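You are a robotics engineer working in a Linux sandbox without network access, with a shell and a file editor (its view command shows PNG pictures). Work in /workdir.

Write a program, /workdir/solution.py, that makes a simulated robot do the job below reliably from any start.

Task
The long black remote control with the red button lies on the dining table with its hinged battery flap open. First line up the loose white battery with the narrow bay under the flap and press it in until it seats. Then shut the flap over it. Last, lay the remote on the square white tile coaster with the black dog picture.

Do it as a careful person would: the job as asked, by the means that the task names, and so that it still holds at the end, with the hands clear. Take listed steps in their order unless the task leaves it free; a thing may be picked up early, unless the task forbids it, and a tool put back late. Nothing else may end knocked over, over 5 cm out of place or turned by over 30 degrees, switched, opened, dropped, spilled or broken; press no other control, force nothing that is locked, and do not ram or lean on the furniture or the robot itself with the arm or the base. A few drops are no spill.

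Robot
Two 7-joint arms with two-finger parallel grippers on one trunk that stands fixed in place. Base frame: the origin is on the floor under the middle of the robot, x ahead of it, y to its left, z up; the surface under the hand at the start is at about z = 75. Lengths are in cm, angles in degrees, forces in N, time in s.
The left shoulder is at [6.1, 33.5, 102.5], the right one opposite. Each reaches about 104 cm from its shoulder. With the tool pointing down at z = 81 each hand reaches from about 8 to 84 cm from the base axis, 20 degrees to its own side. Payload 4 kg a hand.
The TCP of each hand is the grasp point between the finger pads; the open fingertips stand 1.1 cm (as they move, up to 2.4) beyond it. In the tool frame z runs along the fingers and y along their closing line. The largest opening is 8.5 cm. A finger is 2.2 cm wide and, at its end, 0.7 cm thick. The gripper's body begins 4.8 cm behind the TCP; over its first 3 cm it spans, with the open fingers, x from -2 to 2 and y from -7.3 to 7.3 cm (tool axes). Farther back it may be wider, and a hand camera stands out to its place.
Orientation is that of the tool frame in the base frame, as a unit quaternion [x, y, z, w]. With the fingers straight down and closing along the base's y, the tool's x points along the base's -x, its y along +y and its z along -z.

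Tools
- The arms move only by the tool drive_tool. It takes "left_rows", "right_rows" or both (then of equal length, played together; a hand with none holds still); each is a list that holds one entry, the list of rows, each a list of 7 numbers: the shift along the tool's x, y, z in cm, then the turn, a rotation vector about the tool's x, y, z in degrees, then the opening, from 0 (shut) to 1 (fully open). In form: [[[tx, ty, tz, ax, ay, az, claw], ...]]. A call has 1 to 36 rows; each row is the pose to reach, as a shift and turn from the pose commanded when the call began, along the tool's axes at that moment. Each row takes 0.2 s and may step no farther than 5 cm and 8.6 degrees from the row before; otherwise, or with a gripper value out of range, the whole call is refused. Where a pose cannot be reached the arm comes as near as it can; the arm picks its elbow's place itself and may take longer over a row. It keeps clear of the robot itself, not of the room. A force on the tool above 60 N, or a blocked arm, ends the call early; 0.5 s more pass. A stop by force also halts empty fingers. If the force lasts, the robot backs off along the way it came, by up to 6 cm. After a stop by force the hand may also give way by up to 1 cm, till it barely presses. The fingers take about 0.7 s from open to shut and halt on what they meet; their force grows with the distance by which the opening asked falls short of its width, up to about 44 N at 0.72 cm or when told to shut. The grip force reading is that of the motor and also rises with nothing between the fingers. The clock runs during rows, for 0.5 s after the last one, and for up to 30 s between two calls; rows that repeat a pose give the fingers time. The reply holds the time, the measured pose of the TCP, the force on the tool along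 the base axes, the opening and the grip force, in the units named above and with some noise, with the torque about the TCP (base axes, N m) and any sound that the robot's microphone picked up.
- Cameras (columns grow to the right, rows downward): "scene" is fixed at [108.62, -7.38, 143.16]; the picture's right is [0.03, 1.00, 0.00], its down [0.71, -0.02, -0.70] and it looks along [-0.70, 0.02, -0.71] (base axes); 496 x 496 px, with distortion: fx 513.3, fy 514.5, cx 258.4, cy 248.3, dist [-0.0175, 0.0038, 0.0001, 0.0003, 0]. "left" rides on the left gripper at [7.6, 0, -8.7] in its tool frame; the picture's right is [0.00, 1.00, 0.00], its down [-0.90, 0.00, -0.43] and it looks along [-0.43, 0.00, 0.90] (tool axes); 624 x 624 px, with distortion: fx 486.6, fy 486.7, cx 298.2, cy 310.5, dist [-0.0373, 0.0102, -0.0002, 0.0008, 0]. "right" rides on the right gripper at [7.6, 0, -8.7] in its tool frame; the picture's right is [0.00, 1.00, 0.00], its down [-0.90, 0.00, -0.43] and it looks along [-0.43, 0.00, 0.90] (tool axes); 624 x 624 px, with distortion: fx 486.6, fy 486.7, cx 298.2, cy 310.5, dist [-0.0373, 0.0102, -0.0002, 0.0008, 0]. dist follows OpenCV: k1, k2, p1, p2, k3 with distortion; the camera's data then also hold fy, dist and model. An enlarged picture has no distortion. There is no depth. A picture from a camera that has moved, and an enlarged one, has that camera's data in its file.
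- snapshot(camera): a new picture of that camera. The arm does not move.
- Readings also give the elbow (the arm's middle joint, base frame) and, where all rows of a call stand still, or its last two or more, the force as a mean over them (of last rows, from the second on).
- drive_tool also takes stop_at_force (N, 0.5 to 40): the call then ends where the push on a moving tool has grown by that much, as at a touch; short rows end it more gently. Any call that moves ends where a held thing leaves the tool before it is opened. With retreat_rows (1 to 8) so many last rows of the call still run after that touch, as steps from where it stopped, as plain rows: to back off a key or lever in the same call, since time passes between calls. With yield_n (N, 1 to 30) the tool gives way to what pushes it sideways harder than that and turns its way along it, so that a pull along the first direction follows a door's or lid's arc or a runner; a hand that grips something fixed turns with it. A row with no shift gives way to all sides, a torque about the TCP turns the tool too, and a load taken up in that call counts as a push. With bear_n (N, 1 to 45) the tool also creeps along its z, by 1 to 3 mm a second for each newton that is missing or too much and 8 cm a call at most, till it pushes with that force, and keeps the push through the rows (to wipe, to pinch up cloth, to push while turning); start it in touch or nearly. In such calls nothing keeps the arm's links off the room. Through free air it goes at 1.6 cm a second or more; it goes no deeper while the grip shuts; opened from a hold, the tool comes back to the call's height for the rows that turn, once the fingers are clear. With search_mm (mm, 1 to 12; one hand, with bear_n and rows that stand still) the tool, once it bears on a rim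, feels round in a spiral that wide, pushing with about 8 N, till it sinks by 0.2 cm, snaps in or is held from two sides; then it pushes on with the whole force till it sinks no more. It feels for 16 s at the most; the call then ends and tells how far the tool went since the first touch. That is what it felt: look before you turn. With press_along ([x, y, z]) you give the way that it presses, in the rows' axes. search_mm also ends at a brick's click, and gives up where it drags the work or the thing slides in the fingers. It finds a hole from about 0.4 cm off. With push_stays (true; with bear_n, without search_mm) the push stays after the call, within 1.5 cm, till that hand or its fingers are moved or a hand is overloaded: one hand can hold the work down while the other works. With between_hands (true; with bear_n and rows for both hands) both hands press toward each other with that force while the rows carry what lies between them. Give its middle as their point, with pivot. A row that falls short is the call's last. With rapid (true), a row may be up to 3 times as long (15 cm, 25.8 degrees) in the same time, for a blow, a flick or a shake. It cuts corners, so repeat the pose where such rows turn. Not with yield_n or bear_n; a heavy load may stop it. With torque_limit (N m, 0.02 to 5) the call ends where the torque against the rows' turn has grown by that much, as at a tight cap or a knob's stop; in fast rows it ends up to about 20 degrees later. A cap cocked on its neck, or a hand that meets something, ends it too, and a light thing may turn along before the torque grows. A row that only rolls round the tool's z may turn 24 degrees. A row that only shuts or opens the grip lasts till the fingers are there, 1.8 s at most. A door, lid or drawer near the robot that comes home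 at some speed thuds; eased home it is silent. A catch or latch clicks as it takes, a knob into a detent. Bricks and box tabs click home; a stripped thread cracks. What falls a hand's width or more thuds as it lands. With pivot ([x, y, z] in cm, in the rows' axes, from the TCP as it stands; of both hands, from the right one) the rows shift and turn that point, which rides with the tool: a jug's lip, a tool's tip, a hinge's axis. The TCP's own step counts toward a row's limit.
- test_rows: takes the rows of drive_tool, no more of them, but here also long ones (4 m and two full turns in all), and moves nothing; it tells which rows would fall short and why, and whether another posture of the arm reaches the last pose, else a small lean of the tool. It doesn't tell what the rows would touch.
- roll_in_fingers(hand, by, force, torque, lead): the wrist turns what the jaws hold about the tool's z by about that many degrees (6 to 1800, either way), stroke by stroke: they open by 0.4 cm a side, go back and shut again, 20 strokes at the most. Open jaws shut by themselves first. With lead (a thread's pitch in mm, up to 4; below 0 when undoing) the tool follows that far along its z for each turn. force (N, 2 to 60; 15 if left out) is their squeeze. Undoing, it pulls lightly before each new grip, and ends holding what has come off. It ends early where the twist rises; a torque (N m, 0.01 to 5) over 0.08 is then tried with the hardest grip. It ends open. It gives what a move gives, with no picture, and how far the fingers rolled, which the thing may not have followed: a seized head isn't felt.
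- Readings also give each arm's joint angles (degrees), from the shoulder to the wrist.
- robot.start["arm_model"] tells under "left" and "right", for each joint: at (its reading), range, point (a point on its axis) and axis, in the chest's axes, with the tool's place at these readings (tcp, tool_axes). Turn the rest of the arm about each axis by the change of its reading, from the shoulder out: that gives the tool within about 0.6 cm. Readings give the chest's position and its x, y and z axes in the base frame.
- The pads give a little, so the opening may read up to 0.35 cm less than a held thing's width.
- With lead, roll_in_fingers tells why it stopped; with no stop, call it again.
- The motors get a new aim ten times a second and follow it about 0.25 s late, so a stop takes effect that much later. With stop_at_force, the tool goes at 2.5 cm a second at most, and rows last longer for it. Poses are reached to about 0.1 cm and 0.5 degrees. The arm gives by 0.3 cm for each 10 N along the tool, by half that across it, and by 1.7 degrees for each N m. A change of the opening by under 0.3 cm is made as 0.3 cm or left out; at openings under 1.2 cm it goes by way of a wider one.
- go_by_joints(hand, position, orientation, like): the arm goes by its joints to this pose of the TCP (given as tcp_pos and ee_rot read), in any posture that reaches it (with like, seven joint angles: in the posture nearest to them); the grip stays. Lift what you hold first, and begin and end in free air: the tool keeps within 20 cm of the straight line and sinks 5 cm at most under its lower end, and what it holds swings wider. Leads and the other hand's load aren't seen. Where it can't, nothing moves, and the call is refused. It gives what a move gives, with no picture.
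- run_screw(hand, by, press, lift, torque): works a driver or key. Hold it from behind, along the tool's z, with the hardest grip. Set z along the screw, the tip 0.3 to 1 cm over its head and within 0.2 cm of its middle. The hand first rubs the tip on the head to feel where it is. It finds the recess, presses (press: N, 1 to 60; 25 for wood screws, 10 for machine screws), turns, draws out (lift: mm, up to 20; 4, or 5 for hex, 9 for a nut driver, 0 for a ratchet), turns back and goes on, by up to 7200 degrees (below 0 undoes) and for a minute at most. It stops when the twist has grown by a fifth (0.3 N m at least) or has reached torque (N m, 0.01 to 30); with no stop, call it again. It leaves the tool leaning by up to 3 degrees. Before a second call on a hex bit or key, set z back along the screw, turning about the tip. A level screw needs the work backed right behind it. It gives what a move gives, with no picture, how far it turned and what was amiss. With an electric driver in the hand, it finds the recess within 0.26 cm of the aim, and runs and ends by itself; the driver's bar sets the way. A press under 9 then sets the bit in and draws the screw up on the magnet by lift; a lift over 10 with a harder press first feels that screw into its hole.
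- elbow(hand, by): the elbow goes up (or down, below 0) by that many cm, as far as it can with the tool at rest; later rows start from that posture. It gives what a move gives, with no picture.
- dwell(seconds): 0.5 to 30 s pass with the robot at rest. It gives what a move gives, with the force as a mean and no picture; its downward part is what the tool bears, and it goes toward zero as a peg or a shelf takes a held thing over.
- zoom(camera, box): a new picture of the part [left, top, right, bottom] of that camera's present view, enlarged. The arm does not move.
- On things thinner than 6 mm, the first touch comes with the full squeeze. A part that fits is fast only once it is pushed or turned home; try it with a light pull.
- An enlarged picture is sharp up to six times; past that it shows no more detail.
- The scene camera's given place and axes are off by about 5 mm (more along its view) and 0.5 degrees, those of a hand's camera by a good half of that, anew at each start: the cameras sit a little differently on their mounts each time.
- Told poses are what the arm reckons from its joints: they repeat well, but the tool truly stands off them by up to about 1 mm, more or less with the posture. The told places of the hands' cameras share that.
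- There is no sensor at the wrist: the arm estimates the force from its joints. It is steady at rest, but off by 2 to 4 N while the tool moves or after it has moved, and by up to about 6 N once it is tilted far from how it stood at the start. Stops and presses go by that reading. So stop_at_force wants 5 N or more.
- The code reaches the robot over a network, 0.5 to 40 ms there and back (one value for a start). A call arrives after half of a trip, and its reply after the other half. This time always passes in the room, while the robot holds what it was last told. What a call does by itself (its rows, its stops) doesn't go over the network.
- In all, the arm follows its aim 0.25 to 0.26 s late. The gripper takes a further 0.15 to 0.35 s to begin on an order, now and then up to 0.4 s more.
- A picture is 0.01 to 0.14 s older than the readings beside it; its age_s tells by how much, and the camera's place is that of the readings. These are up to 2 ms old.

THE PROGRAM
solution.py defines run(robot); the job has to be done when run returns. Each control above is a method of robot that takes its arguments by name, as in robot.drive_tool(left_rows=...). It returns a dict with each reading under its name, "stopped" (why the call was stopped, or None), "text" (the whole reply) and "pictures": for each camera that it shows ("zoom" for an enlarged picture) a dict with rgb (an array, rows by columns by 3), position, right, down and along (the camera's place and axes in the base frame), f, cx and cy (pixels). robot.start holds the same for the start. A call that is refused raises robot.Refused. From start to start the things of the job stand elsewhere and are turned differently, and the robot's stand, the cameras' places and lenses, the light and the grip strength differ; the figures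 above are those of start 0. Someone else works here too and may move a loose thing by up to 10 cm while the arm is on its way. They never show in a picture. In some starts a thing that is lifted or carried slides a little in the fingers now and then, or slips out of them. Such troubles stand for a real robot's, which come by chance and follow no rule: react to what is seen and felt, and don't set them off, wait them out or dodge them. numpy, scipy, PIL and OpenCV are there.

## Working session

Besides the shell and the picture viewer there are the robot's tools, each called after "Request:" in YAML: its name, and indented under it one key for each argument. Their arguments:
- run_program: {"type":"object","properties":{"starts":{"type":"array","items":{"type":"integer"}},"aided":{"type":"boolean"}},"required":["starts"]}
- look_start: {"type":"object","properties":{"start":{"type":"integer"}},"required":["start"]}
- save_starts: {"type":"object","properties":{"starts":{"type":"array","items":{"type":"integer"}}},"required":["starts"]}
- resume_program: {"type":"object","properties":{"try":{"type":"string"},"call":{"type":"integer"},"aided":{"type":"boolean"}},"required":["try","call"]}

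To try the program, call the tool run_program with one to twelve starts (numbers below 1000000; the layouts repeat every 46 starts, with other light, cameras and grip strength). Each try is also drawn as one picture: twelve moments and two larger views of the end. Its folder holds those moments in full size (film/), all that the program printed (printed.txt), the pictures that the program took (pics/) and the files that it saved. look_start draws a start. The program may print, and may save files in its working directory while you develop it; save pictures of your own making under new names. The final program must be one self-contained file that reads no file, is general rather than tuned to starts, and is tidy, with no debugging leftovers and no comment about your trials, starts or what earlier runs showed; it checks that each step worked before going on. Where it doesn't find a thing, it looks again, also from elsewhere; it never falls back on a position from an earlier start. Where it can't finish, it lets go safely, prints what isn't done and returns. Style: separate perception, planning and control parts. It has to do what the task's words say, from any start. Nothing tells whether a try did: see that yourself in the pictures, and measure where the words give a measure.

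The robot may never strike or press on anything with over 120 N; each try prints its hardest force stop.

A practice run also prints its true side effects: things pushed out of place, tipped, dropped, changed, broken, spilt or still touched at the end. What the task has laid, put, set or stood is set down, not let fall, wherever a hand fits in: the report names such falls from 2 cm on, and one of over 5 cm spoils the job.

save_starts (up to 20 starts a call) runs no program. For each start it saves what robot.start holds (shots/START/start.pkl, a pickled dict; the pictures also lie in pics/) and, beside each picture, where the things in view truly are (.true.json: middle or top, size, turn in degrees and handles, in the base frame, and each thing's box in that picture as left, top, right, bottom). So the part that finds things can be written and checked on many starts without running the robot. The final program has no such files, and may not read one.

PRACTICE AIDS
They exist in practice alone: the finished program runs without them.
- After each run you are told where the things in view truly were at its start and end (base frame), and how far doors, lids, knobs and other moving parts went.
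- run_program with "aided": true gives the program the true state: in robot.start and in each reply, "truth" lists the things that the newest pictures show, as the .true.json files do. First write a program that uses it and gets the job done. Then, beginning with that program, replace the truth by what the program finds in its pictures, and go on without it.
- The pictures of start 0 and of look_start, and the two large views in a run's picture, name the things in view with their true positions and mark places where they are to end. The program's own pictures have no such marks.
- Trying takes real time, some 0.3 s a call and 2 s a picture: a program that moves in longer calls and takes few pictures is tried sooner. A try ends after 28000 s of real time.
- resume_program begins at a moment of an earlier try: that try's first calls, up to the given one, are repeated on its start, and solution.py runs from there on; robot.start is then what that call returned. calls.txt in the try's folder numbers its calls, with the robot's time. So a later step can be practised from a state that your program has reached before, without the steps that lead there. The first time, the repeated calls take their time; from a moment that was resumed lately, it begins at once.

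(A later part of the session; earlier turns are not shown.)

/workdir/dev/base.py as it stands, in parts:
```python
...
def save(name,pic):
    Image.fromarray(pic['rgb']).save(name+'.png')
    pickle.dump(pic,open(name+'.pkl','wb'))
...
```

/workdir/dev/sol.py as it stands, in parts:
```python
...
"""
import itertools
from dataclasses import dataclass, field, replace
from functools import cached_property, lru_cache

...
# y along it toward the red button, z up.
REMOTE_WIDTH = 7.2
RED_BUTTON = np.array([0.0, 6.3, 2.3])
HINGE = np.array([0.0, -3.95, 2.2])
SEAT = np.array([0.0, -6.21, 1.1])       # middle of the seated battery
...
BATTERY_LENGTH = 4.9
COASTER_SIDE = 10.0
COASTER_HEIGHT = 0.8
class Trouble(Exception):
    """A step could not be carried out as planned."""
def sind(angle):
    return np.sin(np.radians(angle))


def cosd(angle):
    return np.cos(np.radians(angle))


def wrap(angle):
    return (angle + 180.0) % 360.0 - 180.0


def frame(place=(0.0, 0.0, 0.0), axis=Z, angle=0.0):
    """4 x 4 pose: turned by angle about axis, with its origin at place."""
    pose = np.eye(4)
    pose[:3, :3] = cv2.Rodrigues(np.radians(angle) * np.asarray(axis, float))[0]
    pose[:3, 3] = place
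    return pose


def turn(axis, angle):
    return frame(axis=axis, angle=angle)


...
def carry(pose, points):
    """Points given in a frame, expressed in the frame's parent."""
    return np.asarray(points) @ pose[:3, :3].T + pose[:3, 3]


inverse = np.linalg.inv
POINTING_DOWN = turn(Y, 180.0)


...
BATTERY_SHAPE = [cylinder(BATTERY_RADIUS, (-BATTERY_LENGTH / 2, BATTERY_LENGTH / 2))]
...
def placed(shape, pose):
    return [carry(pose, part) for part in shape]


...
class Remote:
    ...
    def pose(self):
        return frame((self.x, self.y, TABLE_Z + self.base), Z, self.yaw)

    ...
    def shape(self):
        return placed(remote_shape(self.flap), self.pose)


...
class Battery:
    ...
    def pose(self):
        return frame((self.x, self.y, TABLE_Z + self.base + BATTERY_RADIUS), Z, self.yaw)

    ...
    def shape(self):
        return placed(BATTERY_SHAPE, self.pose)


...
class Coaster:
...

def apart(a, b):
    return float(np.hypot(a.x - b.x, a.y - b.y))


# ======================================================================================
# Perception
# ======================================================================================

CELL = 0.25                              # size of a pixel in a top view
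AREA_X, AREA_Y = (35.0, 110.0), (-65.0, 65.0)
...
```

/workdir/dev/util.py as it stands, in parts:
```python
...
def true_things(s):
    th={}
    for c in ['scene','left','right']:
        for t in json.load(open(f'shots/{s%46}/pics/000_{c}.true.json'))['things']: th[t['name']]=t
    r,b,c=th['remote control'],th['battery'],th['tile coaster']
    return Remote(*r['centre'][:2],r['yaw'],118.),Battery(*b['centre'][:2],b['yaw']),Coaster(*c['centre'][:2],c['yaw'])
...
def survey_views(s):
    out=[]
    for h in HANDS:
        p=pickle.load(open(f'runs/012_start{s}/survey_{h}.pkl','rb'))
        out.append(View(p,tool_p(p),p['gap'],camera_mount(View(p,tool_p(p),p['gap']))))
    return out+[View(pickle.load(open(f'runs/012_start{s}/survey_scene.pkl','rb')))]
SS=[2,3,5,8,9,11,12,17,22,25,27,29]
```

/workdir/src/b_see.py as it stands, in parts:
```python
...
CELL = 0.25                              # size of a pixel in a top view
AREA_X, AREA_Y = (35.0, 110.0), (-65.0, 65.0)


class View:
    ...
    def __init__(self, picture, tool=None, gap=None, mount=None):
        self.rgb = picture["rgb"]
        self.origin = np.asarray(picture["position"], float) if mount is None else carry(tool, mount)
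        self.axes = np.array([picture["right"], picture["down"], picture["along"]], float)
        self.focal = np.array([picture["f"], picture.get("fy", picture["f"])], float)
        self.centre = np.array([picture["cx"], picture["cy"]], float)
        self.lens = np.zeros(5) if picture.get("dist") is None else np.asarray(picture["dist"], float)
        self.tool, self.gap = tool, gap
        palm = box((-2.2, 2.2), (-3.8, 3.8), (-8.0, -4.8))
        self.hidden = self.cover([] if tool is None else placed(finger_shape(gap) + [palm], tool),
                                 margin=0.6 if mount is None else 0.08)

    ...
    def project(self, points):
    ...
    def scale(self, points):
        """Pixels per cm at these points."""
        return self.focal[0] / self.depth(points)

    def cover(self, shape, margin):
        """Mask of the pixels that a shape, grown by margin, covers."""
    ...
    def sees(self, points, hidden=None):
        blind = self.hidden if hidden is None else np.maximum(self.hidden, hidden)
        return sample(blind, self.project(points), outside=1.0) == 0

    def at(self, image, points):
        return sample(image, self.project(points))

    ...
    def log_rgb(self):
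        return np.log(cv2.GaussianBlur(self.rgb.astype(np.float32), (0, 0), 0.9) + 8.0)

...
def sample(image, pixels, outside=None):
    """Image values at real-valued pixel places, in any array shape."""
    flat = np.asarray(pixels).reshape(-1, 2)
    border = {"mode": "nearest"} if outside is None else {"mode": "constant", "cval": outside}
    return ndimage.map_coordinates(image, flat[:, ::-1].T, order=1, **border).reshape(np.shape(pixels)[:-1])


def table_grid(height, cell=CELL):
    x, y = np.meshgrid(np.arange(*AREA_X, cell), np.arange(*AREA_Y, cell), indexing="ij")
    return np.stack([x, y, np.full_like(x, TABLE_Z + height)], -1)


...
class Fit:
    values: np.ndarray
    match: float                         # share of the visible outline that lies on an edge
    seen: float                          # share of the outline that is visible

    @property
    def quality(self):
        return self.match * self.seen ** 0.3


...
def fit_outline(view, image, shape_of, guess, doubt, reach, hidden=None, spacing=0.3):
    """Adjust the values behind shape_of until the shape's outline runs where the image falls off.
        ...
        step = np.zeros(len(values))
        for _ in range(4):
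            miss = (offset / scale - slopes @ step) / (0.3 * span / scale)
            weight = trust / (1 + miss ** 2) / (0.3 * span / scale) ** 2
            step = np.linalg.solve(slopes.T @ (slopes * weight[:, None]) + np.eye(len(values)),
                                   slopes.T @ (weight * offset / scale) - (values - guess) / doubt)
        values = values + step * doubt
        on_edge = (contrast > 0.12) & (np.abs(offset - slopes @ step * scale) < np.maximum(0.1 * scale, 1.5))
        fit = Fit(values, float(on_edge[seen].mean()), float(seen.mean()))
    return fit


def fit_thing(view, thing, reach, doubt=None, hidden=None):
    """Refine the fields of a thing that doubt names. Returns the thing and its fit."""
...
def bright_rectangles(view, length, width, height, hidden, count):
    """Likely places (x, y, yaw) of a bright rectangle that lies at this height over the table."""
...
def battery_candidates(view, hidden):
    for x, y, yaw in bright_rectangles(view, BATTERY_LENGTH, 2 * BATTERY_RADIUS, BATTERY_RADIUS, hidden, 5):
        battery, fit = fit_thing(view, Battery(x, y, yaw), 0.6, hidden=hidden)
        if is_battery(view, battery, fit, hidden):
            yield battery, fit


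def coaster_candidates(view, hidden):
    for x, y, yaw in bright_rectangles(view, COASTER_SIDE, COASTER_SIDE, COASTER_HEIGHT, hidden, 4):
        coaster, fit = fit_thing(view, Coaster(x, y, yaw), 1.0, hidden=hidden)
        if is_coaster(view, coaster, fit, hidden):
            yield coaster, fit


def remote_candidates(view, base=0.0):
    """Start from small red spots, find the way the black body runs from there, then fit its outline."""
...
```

View /workdir/pics/a.png

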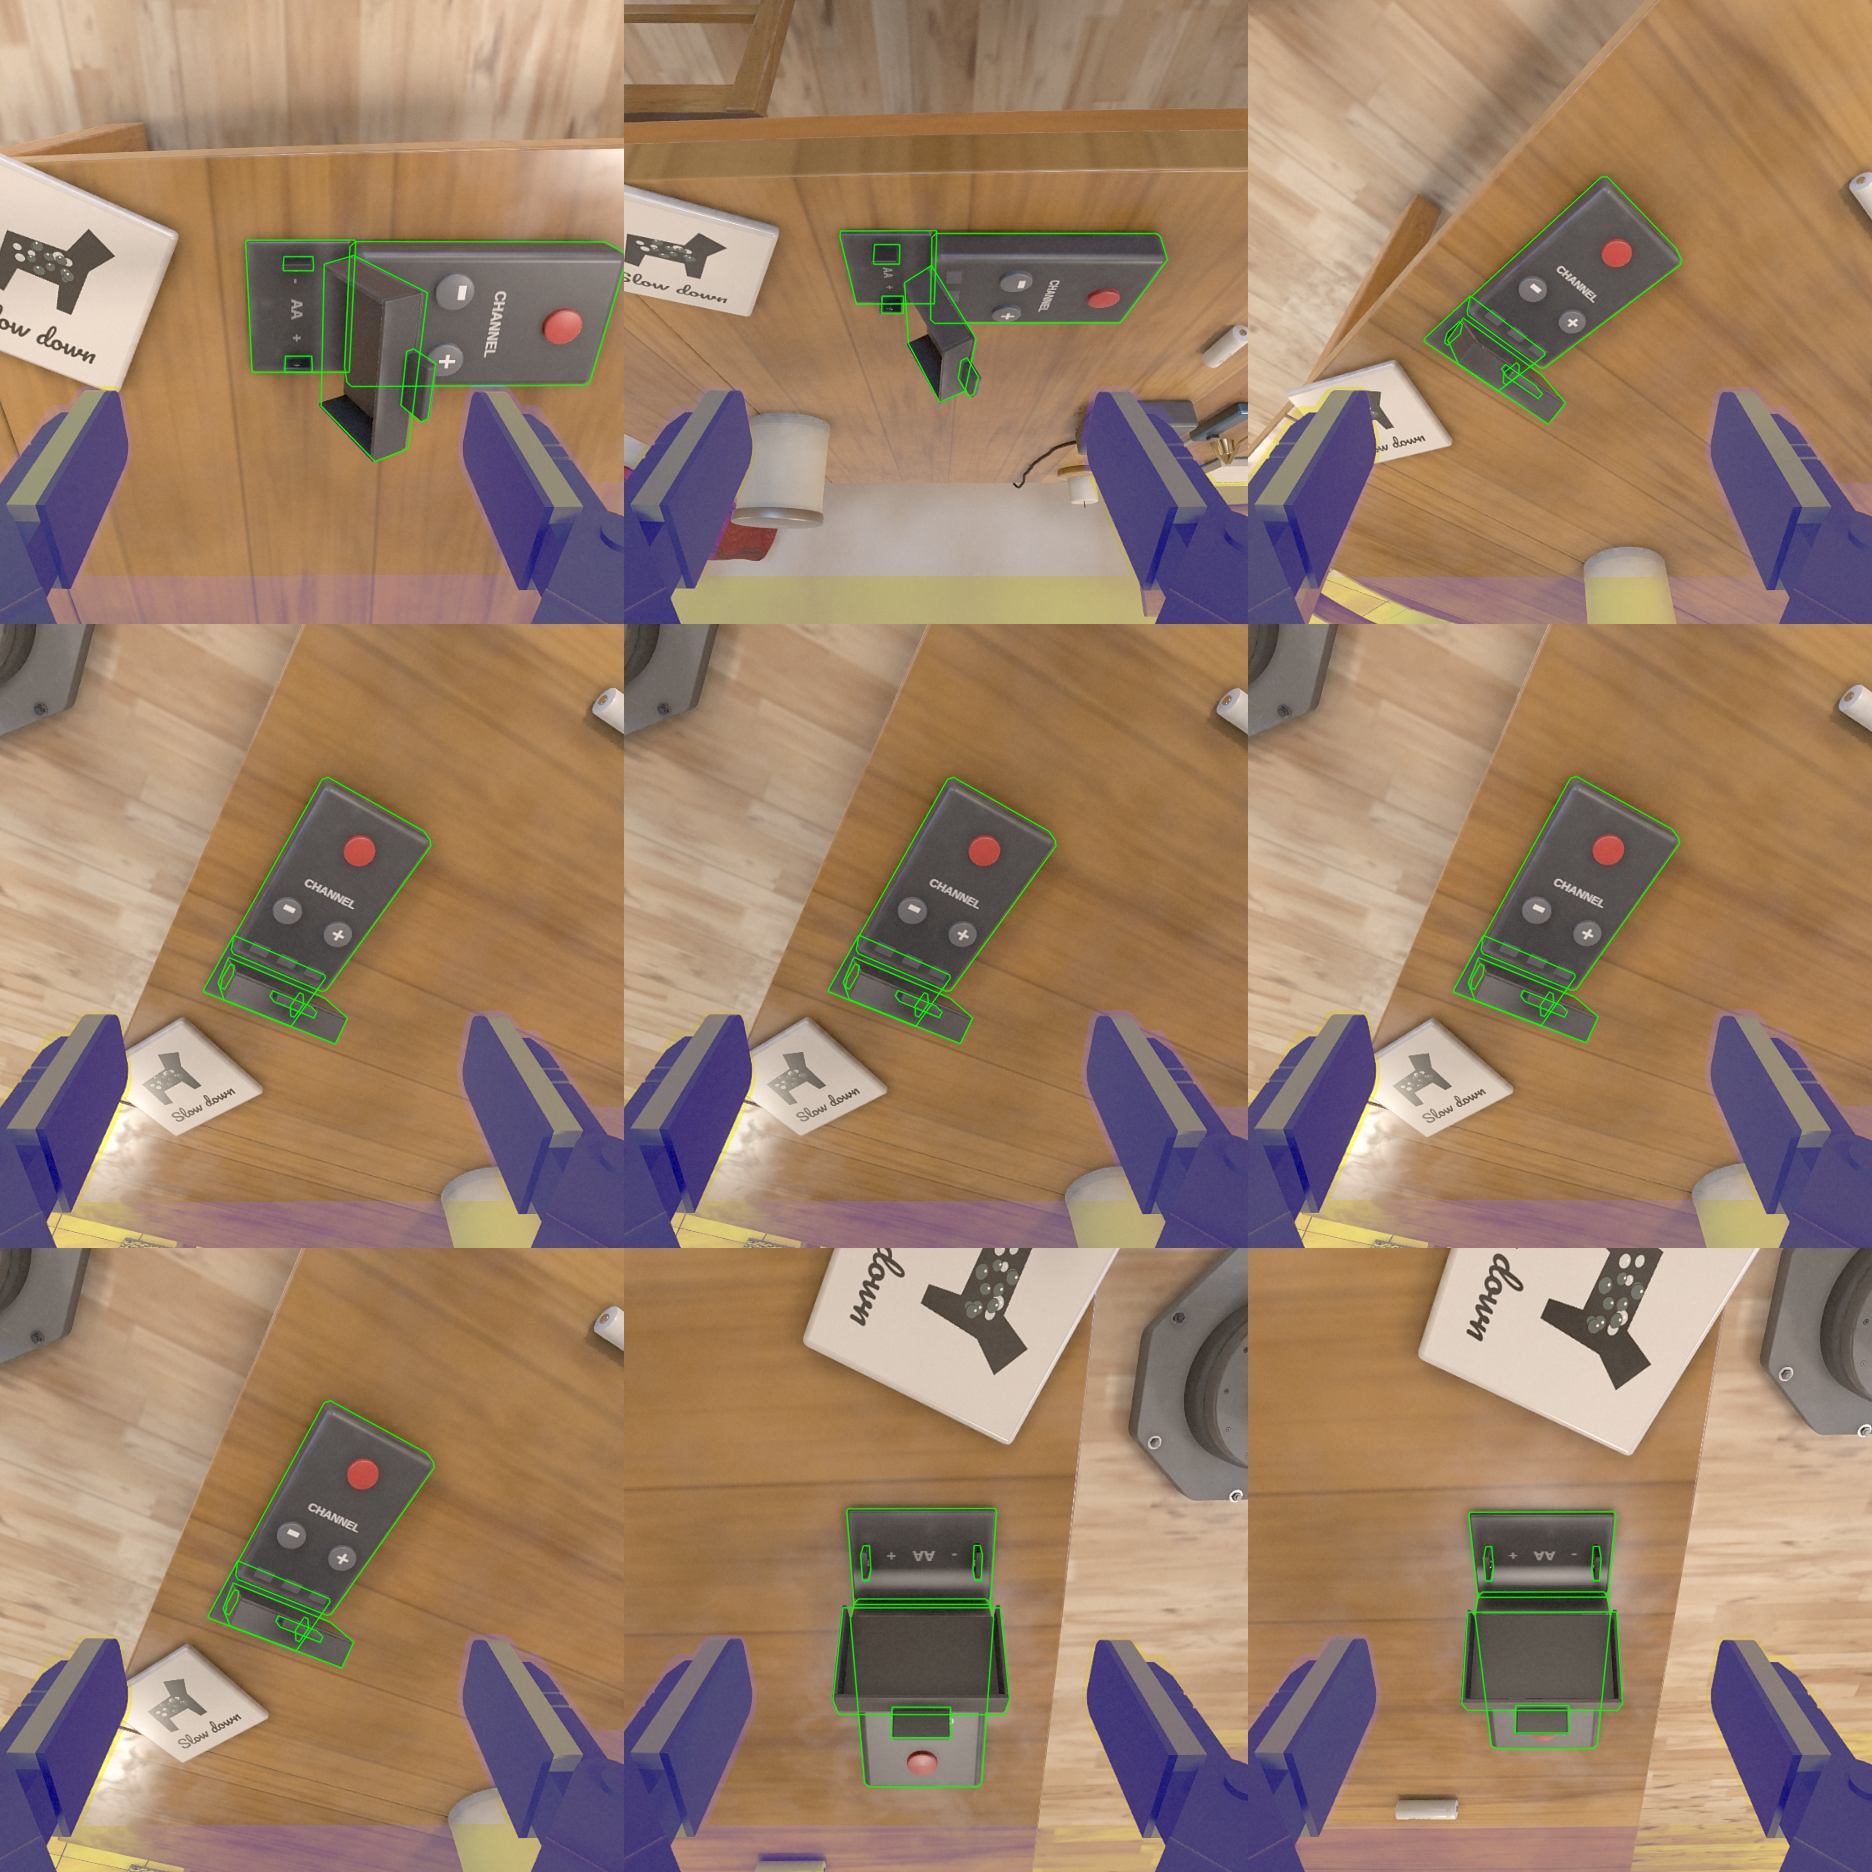

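```bash
cd /workdir; sed -n '/^def run/,$p' runs/011_start26/solution.py; cut -c1-260 runs/011_start26/printed.txt; echo; sed -n '/^def run/,$p' runs/008_start21/solution.py; cut -c1-260 runs/008_start21/printed.txt
```

```text
def run(robot):
    st={'last':robot.start}
    A={'left':Arm(robot,'left',st),'right':Arm(robot,'right',st)}
    T=truth(robot.start); c=np.array(T['remote control']['centre']); c[2]=75; yaw=T['remote control']['yaw']; b=np.array(T['battery']['centre'])
    u=np.array([np.cos(np.radians(yaw)),np.sin(np.radians(yaw)),0]); v=np.array([-u[1],u[0],0]); z=np.array([0,0,1.])
    for h,s in(('left',1),('right',-1)):
        a=A[h]; a.move([52,s*22,106],down(90)); o=a.move([60,s*17,108],down(180,-35),hold=1); print(h,J(o,h))
    for h in ('left','right','scene'):
        o=robot.snapshot(camera=h); p=o['pictures'][h]; p['truth']=o['truth']
        if h!='scene': p['tcp']=A[h].p; p['R']=A[h].R
        save('survey_'+h,p)
    for h,s in(('left',1),('right',-1)):
        o=A[h].move([42,s*38,108],down(180,-20)); print(h,J(o,h))
    L=A['left']
    o=L.move([b[0],b[1],92],down(180)); o=L.move([b[0]-1,b[1],82],down(180),claw=0.35,hold=1);  print(J(o,'left'))
    p=robot.snapshot(camera='left')['pictures']['left']; save('bat',p); q=project(p,b)[0]
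    save('bat_z',robot.zoom(camera='left',box=[int(q[0]-100),int(q[1]-100),int(q[0]+100),int(q[1]+100)])['pictures']['zoom'])
    L.move(L.p+10*z); L.move([42,38,108],down(180,-20),claw=1)
    if abs(yaw)<10:
        h='left'; a=A[h]; al=np.radians(35 if c[0]>88 else 25)
        e1=0.469*v+0.883*z; e2=-0.883*v+0.469*z
        d=-np.cos(al)*e1+np.sin(al)*u; y=e2; x=np.cross(y,d)
        if x[2]<0: x,y=-x,-y
        R=np.c_[x,y,d]; tip=c-3.95*v+2.2*z+3.2*e1+0.75*e2-1.5*u; p=tip-2.35*d
        print(J(a.move(p-d*7+z*3,R,claw=0.5,hold=1),h)); print(J(a.move(p-d*4,R,hold=1),h)); tr(robot,h,'pre')
        print(brief(a.move(p,R,stop_at_force=8),h)); tr(robot,h,'at'); print(brief(a.grip(0),h)); tr(robot,h,'grip'); scz(robot,p,'sc_grip',14)
        o=a.move(a.p+[-12,0,0],step=1); print(brief(o,h),J(o,h)); tr(robot,h,'drag')
        o=a.move(a.p+[-4,2,0],rot(z,-30)@a.R,step=1,ang=3); print(brief(o,h),J(o,h)); tr(robot,h,'drag2')
        a.grip(0.5); a.move(a.p-a.R[:,2]*6); tr(robot,h,'end')
    else:
        h,th,vg={-103:('right',45,-2.5),43:('left',-40,6.5),-84:('right',32,-2.5)}[int(yaw)]; a=A[h]
        t=np.radians(th); d=np.sin(t)*v-np.cos(t)*z; y=u; x=np.cross(y,d)
        if x[2]<0: x,y=-x,-y
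        R=np.c_[x,y,d]; tip=c+vg*v+z*(0.35+1.1*abs(np.sin(t))); p=tip-1.55*d
        print(J(a.move(p-d*9+z*4,R,claw=1,hold=1),h)); print(J(a.move(p-d*6,R,hold=1),h)); tr(robot,h,'pre')
        print(brief(a.move(p,R,stop_at_force=8),h)); tr(robot,h,'at'); print(brief(a.grip(0),h)); tr(robot,h,'grip'); scz(robot,p,'sc_grip',14)
        o=a.move(a.p+z*2.2,step=1); print(brief(o,h),J(o,h)); tr(robot,h,'lift')
        off=a.p-c
        for g in ([76,-2,75],[70,0,75],[63,2,75]):
            o=a.move(np.array(g)+off,step=1.5); print(brief(o,h),J(o,h))
        tr(robot,h,'carry')
        o=a.move(a.p-z*2.6,step=0.2,stop_at_force=6); print(brief(o,h)); tr(robot,h,'down')
        a.grip(1); a.move(a.p-a.R[:,2]*7); tr(robot,h,'end')
    print(st['last']['left_tcp_pos'])
left ([29.6, 13.5, 7.7, 95.1, 16.9, 40.2, -32.5], [])
right ([-20.1, 65.7, -114.9, 77.7, 68.9, 117.5, 175.4], ['right hand out of reach, approached as far as the arm can: row 1 (row 1: joint 6, 7 at its end (1 is at the shoulder); short by 0.7 cm and 8.0 degrees)'])
left ([10.3, -7.4, 18.8, 110.3, -0.6, 57.0, 8.8], [])
right ([-20.4, 65.5, -115.0, 78.6, 68.9, 117.2, 175.4], ['right hand out of reach, approached as far as the arm can: row 1 (row 1: joint 6, 7 at its end (1 is at the shoulder); short by 1.2 cm and 7.0 degrees)'])
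([17.2, 54.7, 12.1, 62.2, -11.0, 64.3, -5.2], [])
([18.5, 57.1, 2.0, 57.0, -37.2, 29.8, 7.7], [])
([18.8, 63.8, 0.9, 52.1, -37.6, 27.9, 8.1], [])
    {'ontrol': ([89.7, -2.3, 76.0], -8.0, 0), 'y flap': 118.0, 'attery': ([68.1, 20.0, 75.7], 180.0, 0)}
t=29.8 p=[86.54, -4.1, 82.11] F=[-1.3, 2.7, -3.2] gap=4.27 g=0.0 []["left joints allow a turn about the tool's z of"]
    {'ontrol': ([89.7, -2.3, 76.0], -8.0, 0), 'y flap': 118.0, 'attery': ([68.1, 20.0, 75.7], 180.0, 0)}
t=31.7 p=[86.53, -4.07, 82.13] F=[-1.6, 2.7, -3.6] gap=1.71 g=21.7 []["left joints allow a turn about the tool's z of"]
    {'ontrol': ([89.7, -2.3, 76.0], -8.0, 0), 'y flap': 119.4, 'attery': ([68.1, 20.0, 75.7], 180.0, 0)}
t=35.0 p=[74.54, -4.11, 82.14] F=[-0.6, 2.3, -3.5] gap=1.71 g=21.8 []["left joints allow a turn about the tool's z of"] ([16.0, 56.7, -13.6, 77.8, -39.4, 6.9, 17.6], [])
    {'ontrol': ([77.7, -2.4, 76.0], -9.0, 0), 'y flap': 119.5, 'attery': ([68.1, 20.0, 75.7], 180.0, 0)}
t=38.5 p=[70.64, -2.12, 82.15] F=[-1.4, 1.5, -2.8] gap=1.71 g=21.5 []["left joints allow a turn about the tool's z of"] ([0.9, 61.8, -28.1, 71.1, -26.4, 30.0, 39.7], [])
    {'ontrol': ([74.2, -2.2, 76.0], -38.0, 0), 'y flap': 119.3, 'attery': ([68.1, 20.0, 75.7], 180.0, 0)}
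    {'ontrol': ([74.2, -2.2, 76.0], -38.0, 0), 'y flap': 119.4, 'attery': ([68.1, 20.0, 75.7], 180.0, 0)}
[69.26, 1.75, 86.38]

def run(robot):
    st={'last':robot.start}
    L=Arm(robot,'left',st); Rr=Arm(robot,'right',st)
    T=truth(robot.start); c=np.array(T['remote control']['centre']); c[2]=75; yaw=T['remote control']['yaw']
    u=np.array([np.cos(np.radians(yaw)),np.sin(np.radians(yaw)),0]); v=np.array([-u[1],u[0],0]); z=np.array([0,0,1.])
    b=np.array(T['battery']['centre'])
    Rr.move([40,-35,105])
    L.move([b[0],b[1],82],down(0),0.3,hold=2)
    print(brief(L.move([b[0],b[1],77.85],down(0),hold=2)))
    print(brief(L.grip(0,2))); bt=L.R.T@(b-L.p); print(bt)
    print(brief(L.move([b[0]-3,b[1],86],down(0),hold=1)))
    L.move([62,15,90],down(90)); L.move([62,0,90],down(yaw+180))
    bay=c-6.22*v
    R=rot(u,15)@down(yaw+180)
    print(R[:,2])
    L.move(bay+z*6-1*v-R@bt,R,hold=2)
    print(brief(L.move(bay+z*2.8-R@bt,R,hold=2)))
    print(brief(L.move(bay+z*2.8-R@bt,R,hold=2)));tr(robot,name='held3')
    o=L.move(bay+z*0.8-R@bt,R,step=0.1,stop_at_force=6); print(brief(o)); tr(robot,name='held4')
    scz(robot,bay+z*3,'sc1',7)
    for F in (10,15,20,30):
        o=L.drive([[0,0,0,0,0,0,0]]*8,bear_n=F,press_along=list(map(float,R.T@-z))); print(F,brief(o)); tr(robot,name='bear%d'%F)
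    scz(robot,bay+z*3,'sc2',7)
    o=L.grip(0.23,2); print(brief(o))
    o=L.move(L.p-R[:,2]*6,hold=1); print(brief(o)); tr(robot,name='after')
    save('after_z',robot.zoom(camera='left',box=[150,150,450,450])['pictures']['zoom'])
t=6.0 p=[73.05, 24.96, 77.89] F=[0.1, -0.2, 0.0] gap=2.52 g=0.1 []["left joints allow a turn about the tool's z of"]
t=7.3 p=[73.07, 25.01, 77.81] F=[-0.3, -0.1, 0.3] gap=1.4 g=28.9 []["left joints allow a turn about the tool's z of"]
[-0.03421995 -0.00578005  2.10995156]
t=8.6 p=[70.11, 24.98, 86.06] F=[0.4, -0.1, -0.3] gap=1.4 g=28.6 []["left joints allow a turn about the tool's z of"]
[ 0.00903265  0.25866138 -0.96592583]
t=17.0 p=[62.6, -0.77, 79.85] F=[-0.5, 0.3, -0.5] gap=1.4 g=28.9 []["left joints allow a turn about the tool's z of"]
t=18.1 p=[62.61, -0.76, 79.85] F=[-1.3, 0.6, -0.5] gap=1.4 g=28.8 []["left joints allow a turn about the tool's z of"]
    {'ontrol': ([62.8, 6.0, 76.0], -2.0, 0), 'y flap': 118.0, 'attery': ([62.6, -0.3, 77.8], -2.0, 16)}
t=22.1 p=[62.62, -0.82, 78.79] F=[-2.1, 1.1, 0.9] gap=1.4 g=29.2 ['stopped in row 16 (left hand): the force on the tool changed by as much as was asked; the commanded pose now l']["left joints allow a turn about the tool's z of", 'stopped in row 16 (left hand)
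    {'ontrol': ([62.8, 6.0, 76.0], -1.0, 0), 'y flap': 118.0, 'attery': ([62.6, -0.3, 76.7], -2.0, 16)}
10 t=24.7 p=[62.63, -0.86, 78.58] F=[-4.6, 1.8, 10.3] gap=1.4 g=29.2 []["left joints allow a turn about the tool's z of"]
    {'ontrol': ([62.9, 6.0, 76.0], -1.0, 0), 'y flap': 118.0, 'attery': ([62.7, -0.3, 76.5], -2.0, 16)}
15 t=27.1 p=[62.72, -0.86, 78.15] F=[-4.1, 2.6, 12.6] gap=1.4 g=29.3 ['heard: snap']["left joints allow a turn about the tool's z of", 'heard']
    {'ontrol': ([62.9, 6.0, 76.0], -1.0, 0), 'y flap': 118.0, 'attery': ([62.7, -0.3, 76.1], -2.0, 16)}
20 t=29.5 p=[62.76, -0.87, 78.02] F=[-5.9, 3.3, 19.7] gap=1.4 g=28.7 []["left joints allow a turn about the tool's z of"]
    {'ontrol': ([63.0, 6.0, 76.0], -1.0, 0), 'y flap': 118.1, 'attery': ([62.8, -0.4, 76.1], -2.0, 15)}
30 t=31.9 p=[62.9, -0.92, 78.01] F=[-7.4, 5.0, 29.8] gap=1.4 g=28.8 []["left joints allow a turn about the tool's z of"]
    {'ontrol': ([63.1, 5.9, 76.0], -1.0, 0), 'y flap': 118.1, 'attery': ([62.9, -0.4, 76.1], -2.0, 14)}
t=34.5 p=[62.88, -0.92, 78.1] F=[-0.8, 1.5, 1.9] gap=1.96 g=0.1 []["left joints allow a turn about the tool's z of"]
t=35.6 p=[62.6, -2.36, 81.62] F=[0.6, 0.3, 0.5] gap=1.96 g=0.0 []["left joints allow a turn about the tool's z of"]
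    {'ontrol': ([63.1, 5.7, 76.0], -1.0, 0), 'y flap': 122.5, 'attery': ([62.9, -0.6, 76.1], -2.0, 13)}
```

```bash
cd /workdir; sed -n '/^def run/,$p' runs/010_start21/solution.py; cut -c1-260 runs/010_start21/printed.txt; cat runs/008_start21/calls.txt | cut -c1-250 | sed -n 10,20p; ls runs/008_start21/pics | head -5; cat runs/008_start21/pics/$(ls runs/008_start21/pics | grep json | head -1)
```

```text
def run(robot):
    st={'last':robot.start}
    L=Arm(robot,'left',st); Rr=Arm(robot,'right',st)
    st['last']=robot.dwell(seconds=0.5); L.claw=0.23
    z=np.array([0,0,1.])
    L.move(L.p+z*6,claw=0)
    T=tr(robot); c=np.array(T['remote control']['centre']); c[2]=75; yaw=T['remote control']['yaw']
    u=np.array([np.cos(np.radians(yaw)),np.sin(np.radians(yaw)),0]); v=np.array([-u[1],u[0],0])
    R=down(yaw+90)
    piv=c-3.95*v+2.2*z
    def tcp(a,r=4.2):
        a=np.radians(a); return piv+r*(-np.cos(a)*v+np.sin(a)*z)+1.1*v+(2.42+0.1)*z
    L.move(c+2*v+z*13,R,hold=1)
    L.move(c+1.5*v+z*8.2,R,hold=1); tr(robot,name='f0')
    for a in (120,105,90,75,60,45,30,15,8):
        o=L.move(tcp(a),R,step=0.6); print(a,brief(o)); tr(robot)
        if a in(90,45,8): scz(robot,piv,'sc%d'%a,9)
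    o=L.move(tcp(-6),R,step=0.1,stop_at_force=6); print(brief(o)); tr(robot)
    for F in (6,10,15,20):
        o=L.drive([[0,0,0,0,0,0,0]]*6,bear_n=F); print(F,brief(o)); tr(robot)
    L.move(L.p+z*10,claw=0); L.move(c+z*16,R,claw=1,hold=1); T=tr(robot,name='shut'); scz(robot,piv,'sc_shut',12)
    c=np.array(T['remote control']['centre']); c[2]=75
    L.move(c+z*2.0,R,claw=1,hold=1); tr(robot,name='pre')
    print(brief(L.grip(0,1))); tr(robot,name='grip')
    L.move(L.p+z*2,hold=1); tr(robot,name='lift')
    k=np.array(truth(robot.snapshot(camera='scene'))['tile coaster']['centre'])
    print(brief(L.move([k[0],k[1]+2,L.p[2]],hold=1))); tr(robot,name='over')
    o=L.move(L.p-z*2,step=0.1,stop_at_force=6); print(brief(o)); tr(robot)
    L.grip(1); L.move(L.p+z*12); tr(robot,name='end'); scz(robot,k,'sc_end',12)
    {'ontrol': ([63.1, 5.7, 76.0], -1.0, 0), 'y flap': 122.5, 'attery': ([62.9, -0.6, 76.1], -2.0, 13)}
    {'ontrol': ([63.1, 5.7, 76.0], -1.0, 0), 'y flap': 122.5, 'attery': ([62.9, -0.6, 76.1], -2.0, 13)}
120 t=43.5 p=[63.15, 4.92, 83.39] F=[0.8, 1.3, 0.5] gap=0.0 g=23.5 []["left joints allow a turn about the tool's z of"]
    {'ontrol': ([63.1, 5.7, 76.0], -1.0, 0), 'y flap': 110.4, 'attery': ([62.9, -0.6, 76.1], -2.0, 13)}
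105 t=44.5 p=[62.96, 3.93, 83.79] F=[0.7, 1.6, -0.7] gap=0.0 g=23.1 []["left joints allow a turn about the tool's z of"]
    {'ontrol': ([63.1, 5.7, 76.0], -1.0, 0), 'y flap': 100.9, 'attery': ([62.9, -0.6, 76.1], -2.0, 13)}
90 t=45.5 p=[63.13, 2.87, 83.94] F=[-0.8, 1.1, -0.3] gap=0.0 g=22.7 []["left joints allow a turn about the tool's z of"]
    {'ontrol': ([63.1, 5.7, 76.0], -1.0, 0), 'y flap': 89.5, 'attery': ([62.9, -0.6, 76.1], -2.0, 13)}
75 t=46.7 p=[62.94, 1.73, 83.68] F=[-0.9, 1.5, 0.0] gap=0.0 g=23.7 []["left joints allow a turn about the tool's z of"]
    {'ontrol': ([63.1, 5.7, 76.0], -1.0, 0), 'y flap': 74.0, 'attery': ([62.9, -0.6, 76.1], -2.0, 13)}
60 t=47.7 p=[63.06, 0.81, 83.36] F=[-0.4, 1.9, -0.4] gap=0.0 g=23.3 []["left joints allow a turn about the tool's z of"]
    {'ontrol': ([63.1, 5.7, 76.0], -1.0, 0), 'y flap': 60.6, 'attery': ([62.9, -0.6, 76.1], -2.0, 13)}
45 t=48.6 p=[63.02, -0.13, 82.69] F=[-0.3, 1.4, 0.7] gap=0.0 g=22.7 []["left joints allow a turn about the tool's z of"]
    {'ontrol': ([63.1, 5.7, 76.0], -1.0, 0), 'y flap': 45.4, 'attery': ([62.9, -0.6, 76.1], -2.0, 13)}
30 t=49.9 p=[62.98, -0.88, 81.88] F=[0.1, 1.7, 1.0] gap=0.0 g=22.9 []["left joints allow a turn about the tool's z of"]
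    {'ontrol': ([63.1, 5.7, 76.0], -1.0, 0), 'y flap': 30.7}
15 t=50.9 p=[62.98, -1.09, 80.8] F=[-0.2, 0.7, 0.8] gap=0.0 g=23.5 []["left joints allow a turn about the tool's z of"]
    {'ontrol': ([63.1, 5.7, 76.0], -1.0, 0), 'y flap': 15.7}
8 t=51.6 p=[62.97, -1.37, 80.24] F=[0.2, 0.7, 0.5] gap=0.0 g=23.8 []["left joints allow a turn about the tool's z of"]
    {'ontrol': ([63.1, 5.7, 76.0], -1.0, 0), 'y flap': 5.2}
t=54.4 p=[63.01, -1.37, 79.9] F=[-0.2, 1.0, 2.5] gap=0.0 g=19.3 ['stopped in row 10 (left hand): the force on the tool changed by as much as was asked; the commanded pose now l']["left joints allow a turn about the tool's z of", 'stopped in row 10 (left hand)'
    {'ontrol': ([63.1, 5.7, 76.0], -1.0, 0), 'y flap': 3.8}
6 t=56.2 p=[62.98, -1.39, 79.85] F=[-1.7, 2.2, 6.0] gap=0.0 g=18.9 []["left joints allow a turn about the tool's z of"]
    {'ontrol': ([63.1, 5.7, 76.0], -1.0, 0), 'y flap': 3.4}
10 t=58.0 p=[63.0, -1.42, 79.8] F=[-0.8, 2.1, 10.2] gap=0.0 g=19.0 []["left joints allow a turn about the tool's z of"]
    {'ontrol': ([63.1, 5.6, 76.0], -1.0, 0), 'y flap': 2.6}
15 t=59.8 p=[63.03, -1.45, 79.63] F=[-3.2, 2.9, 15.0] gap=0.0 g=18.8 ['heard: click']["left joints allow a turn about the tool's z of", 'heard']
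    {'ontrol': ([63.1, 5.6, 76.0], -1.0, 0), 'y flap': -0.0}
20 t=61.5 p=[63.05, -1.47, 79.62] F=[-3.9, 4.4, 20.0] gap=0.0 g=18.5 []["left joints allow a turn about the tool's z of"]
    {'ontrol': ([63.1, 5.6, 76.0], -1.0, 0), 'y flap': -0.0}
    {'ontrol': ([63.1, 5.6, 76.0], -1.0, 0), 'y flap': -0.0}
    {'ontrol': ([63.1, 5.6, 76.0], -1.0, 0), 'y flap': -0.0}
t=67.9 p=[63.02, 5.64, 77.07] F=[0.4, 0.2, 0.0] gap=7.2 g=28.4 []["left joints allow a turn about the tool's z of"]
    {'ontrol': ([63.0, 5.6, 76.0], -1.0, 0), 'y flap': -0.0}
    {'ontrol': ([63.1, 5.6, 78.0], -1.0, 0), 'y flap': -0.0}
t=71.2 p=[60.6, -10.43, 79.04] F=[0.5, 0.2, -0.7] gap=7.2 g=28.6 []["left joints allow a turn about the tool's z of"]
    {'ontrol': ([60.6, -10.4, 78.0], -1.0, 0), 'y flap': -0.0}
t=75.5 p=[60.72, -10.45, 77.9] F=[-0.1, 0.7, 0.2] gap=7.2 g=28.5 ['stopped in row 18 (left hand): the force on the tool changed by as much as was asked; the commanded pose now l']["left joints allow a turn about the tool's z of", 'stopped in row 18 (left hand)
    {'ontrol': ([60.7, -10.5, 76.8], -1.0, 0), 'y flap': -0.0}
    {'ontrol': ([60.7, -10.5, 76.8], -1.0, 0), 'y flap': -0.0}
10 18.1 s drive_tool
11 18.1 s snapshot
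12 22.1 s drive_tool
13 22.2 s snapshot
14 22.4 s zoom
15 24.7 s drive_tool
16 24.7 s snapshot
17 27.1 s drive_tool
18 27.1 s snapshot
19 29.5 s drive_tool
20 29.5 s snapshot
000_left.json
000_left.png
000_right.json
000_right.png
000_scene.json
{"position": [44.75, 30.5, 104.22], "right": [0.0012, 1.0, 0.0013], "down": [0.9022, -0.0017, 0.4312], "along": [0.4312, 0.0008, -0.9022], "f": 486.6, "cx": 298.2, "cy": 310.5, "fy": 486.7, "dist": [-0.0373, 0.0102, -0.0002, 0.0008, 0], "model": "radial", "age_s": 0.035}
```

```bash
cd /workdir; python3 - <<'E'
s=open('src/a_head.py').read()
s=s.replace('''inverse = np.linalg.inv
POINTING_DOWN = turn(Y, 180.0)
''','''def backed(tool, distance):
    """A tool pose drawn back along its fingers."""
    return tool @ frame(-distance * Z)


def pointing(place, heading, tilt=0.0):
    """Tool pose with the fingers down and the camera toward heading; tilt swings the fingers that way too."""
    return frame(place, Z, heading) @ turn(X, 180.0) @ turn(Y, tilt)


inverse = np.linalg.inv
''')
s=s.replace("import itertools\nfrom dataclasses import dataclass, field, replace","import itertools\nfrom collections import Counter\nfrom dataclasses import dataclass, replace")
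s=s.replace('''def apart(a, b):
    return float(np.hypot(a.x - b.x, a.y - b.y))
''','''def apart(a, b):
    return float(np.hypot(a.x - b.x, a.y - b.y))


def lies_over(point, remote, margin=0.0):
    """Is a point over the remote's footprint?"""
    u, v, _ = carry(inverse(remote.pose), point)
    return abs(u) < REMOTE_WIDTH / 2 + margin and abs(v) < REMOTE_LENGTH / 2 + margin
''')
s=s.replace("REMOTE_WIDTH = 7.2\n","REMOTE_WIDTH = 7.2\nREMOTE_LENGTH = 17.5\n")
open('src/a_head.py','w').write(s)

s=open('src/b_see.py').read()
s=s.replace('''        self.tool, self.gap = tool, gap
''','''        self.tool, self.gap = tool, gap
        self.slack = 1.0 if mount is None else 0.3      # how far a thing may be from where it shows
''')
s=s.replace('''        fit = Fit(values, float(on_edge[seen].mean()), float(seen.mean()))
''','''        facing = np.abs(normals[seen] @ COMPASS) ** 3
        fit = Fit(values, float(np.min(on_edge[seen] @ facing / (facing.sum(axis=0) + 0.5))), float(seen.mean()))
''')
s=s.replace('''    match: float                         # share of the visible outline that lies on an edge
''','''    match: float                         # share of the visible outline that lies on an edge, the worst way round
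''')
s=s.replace('''AREA_X, AREA_Y = (35.0, 110.0), (-65.0, 65.0)
''','''AREA_X, AREA_Y = (35.0, 110.0), (-65.0, 65.0)
COMPASS = np.array([cosd(np.arange(0, 180, 15)), sind(np.arange(0, 180, 15))])
''')
s+='''def shows_plus_end(view, battery):
    """Has the battery's end that faces the camera the plus nub? The battery's x must point to that end."""
    def colour(radii, out):
        ring = [[BATTERY_LENGTH / 2 + out, r * cosd(a), r * sind(a)] for r in radii for a in range(0, 360, 30)]
        return np.stack([view.at(view.log_rgb[..., k], carry(battery.pose, ring)) for k in range(3)], -1)

    face = np.median(colour((0.42, 0.52), 0.0), axis=0)
    return float(np.percentile(np.linalg.norm(colour((0.05, 0.12, 0.2), 0.06) - face, axis=1), 70))


def battery_in_hand(view, grasp):
    """Refine the held battery's pose in the tool frame. The pads leave it free only in their own plane."""
    def pose_of(values):
        return frame((values[0], 0.0, values[1])) @ grasp @ frame(axis=inverse(grasp)[:3, 1], angle=values[2])

    fits = [fit_outline(view, view.whiteness, lambda values: placed(BATTERY_SHAPE, view.tool @ pose_of(values)),
                        (slid, 0.0, 0.0), (0.8, 0.25, 6.0), 0.7, spacing=0.08) for slid in (0.0, -0.8, 0.8)]
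    fit = max(fits, key=lambda fit: fit.match)
    return pose_of(fit.values), fit


# ---- the table and what else stands on it ----------------------------------------------

def wood_mask(view):
    """The pixels that show bare table."""
    grid = table_grid(0.0, 2.0)
    grid = grid[view.sees(grid)]
    hue = view.log_rgb[..., 0] - view.log_rgb[..., 1]
    warmth = view.at(view.warmth, grid)
    level = np.percentile(warmth, 70)
    usual_hue = np.median(view.at(hue, grid)[warmth > level - 0.2])
    wood = (view.warmth > level - 0.35) & (np.abs(hue - usual_hue) < 0.3) & (view.hidden == 0)
    return cv2.morphologyEx(wood.astype(np.float32), cv2.MORPH_OPEN, np.ones((5, 5)))


def table_inland(views):
    """Map, in cells of 1 cm, of how far each place lies inside the table's edge."""
    grid = table_grid(0.0, 1.0)
    bare = np.any([sample(wood_mask(view), view.project(grid), outside=0.0) > 0.5
                   for view in views if view.tool is not None], axis=0)
    labels, count = ndimage.label(ndimage.binary_opening(bare, np.ones((5, 5))))
    top = np.zeros(bare.shape, np.uint8)
    if count:
        largest = labels == np.argmax(np.bincount(labels.ravel())[1:]) + 1
        cv2.fillConvexPoly(top, cv2.convexHull(np.argwhere(largest)[:, ::-1].astype(np.int32)), 1)
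    return ndimage.distance_transform_edt(top) - ndimage.distance_transform_edt(1 - top)


def on_map(chart, points):
    return sample(chart, (np.asarray(points)[..., :2] - (AREA_X[0], AREA_Y[0]))[..., ::-1])


def find_clutter(views, inland, things):
    """Points filling all else on the table: the space that no view sees through, built up from the table."""
    grid = table_grid(0.0, 1.0)[inland > 2.0]
    space = grid + np.arange(0.5, 14.0)[:, None, None] * Z
    clear, foreign = np.zeros((2,) + space.shape[:2], bool)
    for view in views:
        pixels, wood = view.project(space), wood_mask(view)
        shrink = 2 * int(0.6 * view.slack * view.scale(grid).mean()) + 1
        known = view.cover([part for thing in things for part in thing.shape], view.slack + 0.5)
        clear |= sample(cv2.erode(wood, np.ones((shrink, shrink))), pixels, outside=0.0) > 0.5
        if view.tool is not None:
            foreign |= view.sees(space, known) & (sample(wood, pixels) < 0.5)
    solid = np.logical_and.accumulate(~clear, axis=0) & np.logical_or.accumulate(foreign[::-1], axis=0)[::-1]
    return space[solid & foreign[0]]


@dataclass(frozen=True)
class Scene:
    remote: Remote
    battery: Battery                     # None once it is in the bay
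    coaster: Coaster
    clutter: np.ndarray
    inland: np.ndarray

    @property
    def on_coaster(self):
        return apart(self.remote, self.coaster) < 2.0


def most_likely(views, candidates, accept=lambda thing: True):
    found = [(fit.quality - 0.25 * view.slack, thing) for view in views for thing, fit in candidates(view) if accept(thing)]
    return max(found, key=lambda entry: entry[0])[1] if found else None


def find_coaster(views, remote, expected=None):
    return most_likely(views, lambda view: coaster_candidates(view, view.cover(remote.shape, view.slack), expected))


def read_scene(views, battery_loose, earlier=None):
    """The scene that these views show together. Raises Trouble where a thing is missing."""
    inland = table_inland(views)

    def on_table(thing):
        return on_map(inland, thing.pose[:3, 3]) > -1.0

    remote = most_likely(views, remote_candidates, on_table)
    if remote is None:
        raise Trouble("the remote control is not in sight")
    coaster = find_coaster(views, remote, earlier and earlier.coaster)
    if coaster is None:
        raise Trouble("the coaster is not in sight")
    if apart(remote, coaster) < COASTER_SIDE / 2:
        remote = most_likely(views, lambda view: remote_candidates(view, COASTER_HEIGHT), on_table) or remote
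    battery = None
    if battery_loose:
        battery = most_likely(views, lambda view: battery_candidates(view, view.cover(coaster.shape, view.slack)), on_table)
        if battery is None:
            raise Trouble("the battery is not in sight")
    things = [thing for thing in (remote, battery, coaster) if thing]
    return Scene(remote, battery, coaster, find_clutter(views, inland, things), inland)


'''
s=s.replace('''def coaster_candidates(view, hidden):
    for x, y, yaw in bright_rectangles(view, COASTER_SIDE, COASTER_SIDE, COASTER_HEIGHT, hidden, 4):
        coaster, fit = fit_thing(view, Coaster(x, y, yaw), 1.0, hidden=hidden)
''','''def coaster_candidates(view, hidden, expected=None):
    guesses = [Coaster(*place) for place in bright_rectangles(view, COASTER_SIDE, COASTER_SIDE, COASTER_HEIGHT, hidden, 4)]
    for guess in guesses + ([expected] if expected else []):
        coaster, fit = fit_thing(view, guess, 1.0 + view.slack, hidden=hidden)
''')
open('src/b_see.py','w').write(s)
E
cat src/a_head.py src/b_see.py > dev/sol.py
cat > dev/t_scene.py <<'E'
from util import *
def topmap(sc):
    im=np.zeros(sc.inland.shape+(3,),'u1'); im[sc.inland>0]=(120,80,40)
    for p in sc.clutter:
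        i,j=int(p[0]-35),int(p[1]+65); im[i,j]=np.maximum(im[i,j] if im[i,j,0]==0 else 0,(0,60+(p[2]-75)*14,255-(p[2]-75)*14))
    im=cv2.resize(im,None,fx=4,fy=4,interpolation=cv2.INTER_NEAREST)
    for t in (sc.remote,sc.battery,sc.coaster):
        if t:
            for part in t.shape: cv2.polylines(im,[cv2.convexHull(((part[:,1::-1]-(-65,35)+.5)*4).astype('i4'))],True,(255,255,255),1)
    return im[::-1,::-1].copy()
if __name__=='__main__':
    ims=[]
    for s in SS:
        R,B,C=true_things(s); t=time.time()
        try: sc=read_scene(survey_views(s),True)
        except Trouble as e: print(s,e); ims.append(ims[-1]*0); continue
        print(s,round(apart(sc.remote,R),2),round(wrap(sc.remote.yaw-R.yaw),1),round(sc.remote.flap),round(apart(sc.battery,B),2),round(apart(sc.coaster,C),2),len(sc.clutter),round(time.time()-t,1))
        ims.append(topmap(sc)); pickle.dump(sc,open(f'dev/scene{s}.pkl','wb'))
    Image.fromarray(np.vstack([np.hstack(ims[i:i+3]) for i in range(0,12,3)])).save('pics/a.png')
E
python3 dev/t_scene.py
```

```text
2 0.13 -0.1 117 0.1 0.16 2313 3.0
3 0.11 0.5 117 0.25 0.14 2132 3.0
5 0.1 0.3 116 0.1 0.07 2535 2.6
8 0.55 0.6 118 0.27 0.33 2297 3.0
9 0.31 0.4 118 0.02 0.25 2551 2.6
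11 0.39 0.3 117 0.08 0.27 2868 2.6
12 the remote control is not in sight
17 0.46 0.2 117 0.3 0.29 2428 2.8
22 0.11 -0.1 117 0.16 0.25 2807 2.8
25 0.12 0.3 116 0.19 0.91 2439 2.7
27 0.11 0.0 120 0.36 0.35 2473 2.8
29 0.12 -0.8 -26 0.1 0.08 1350 2.9
```

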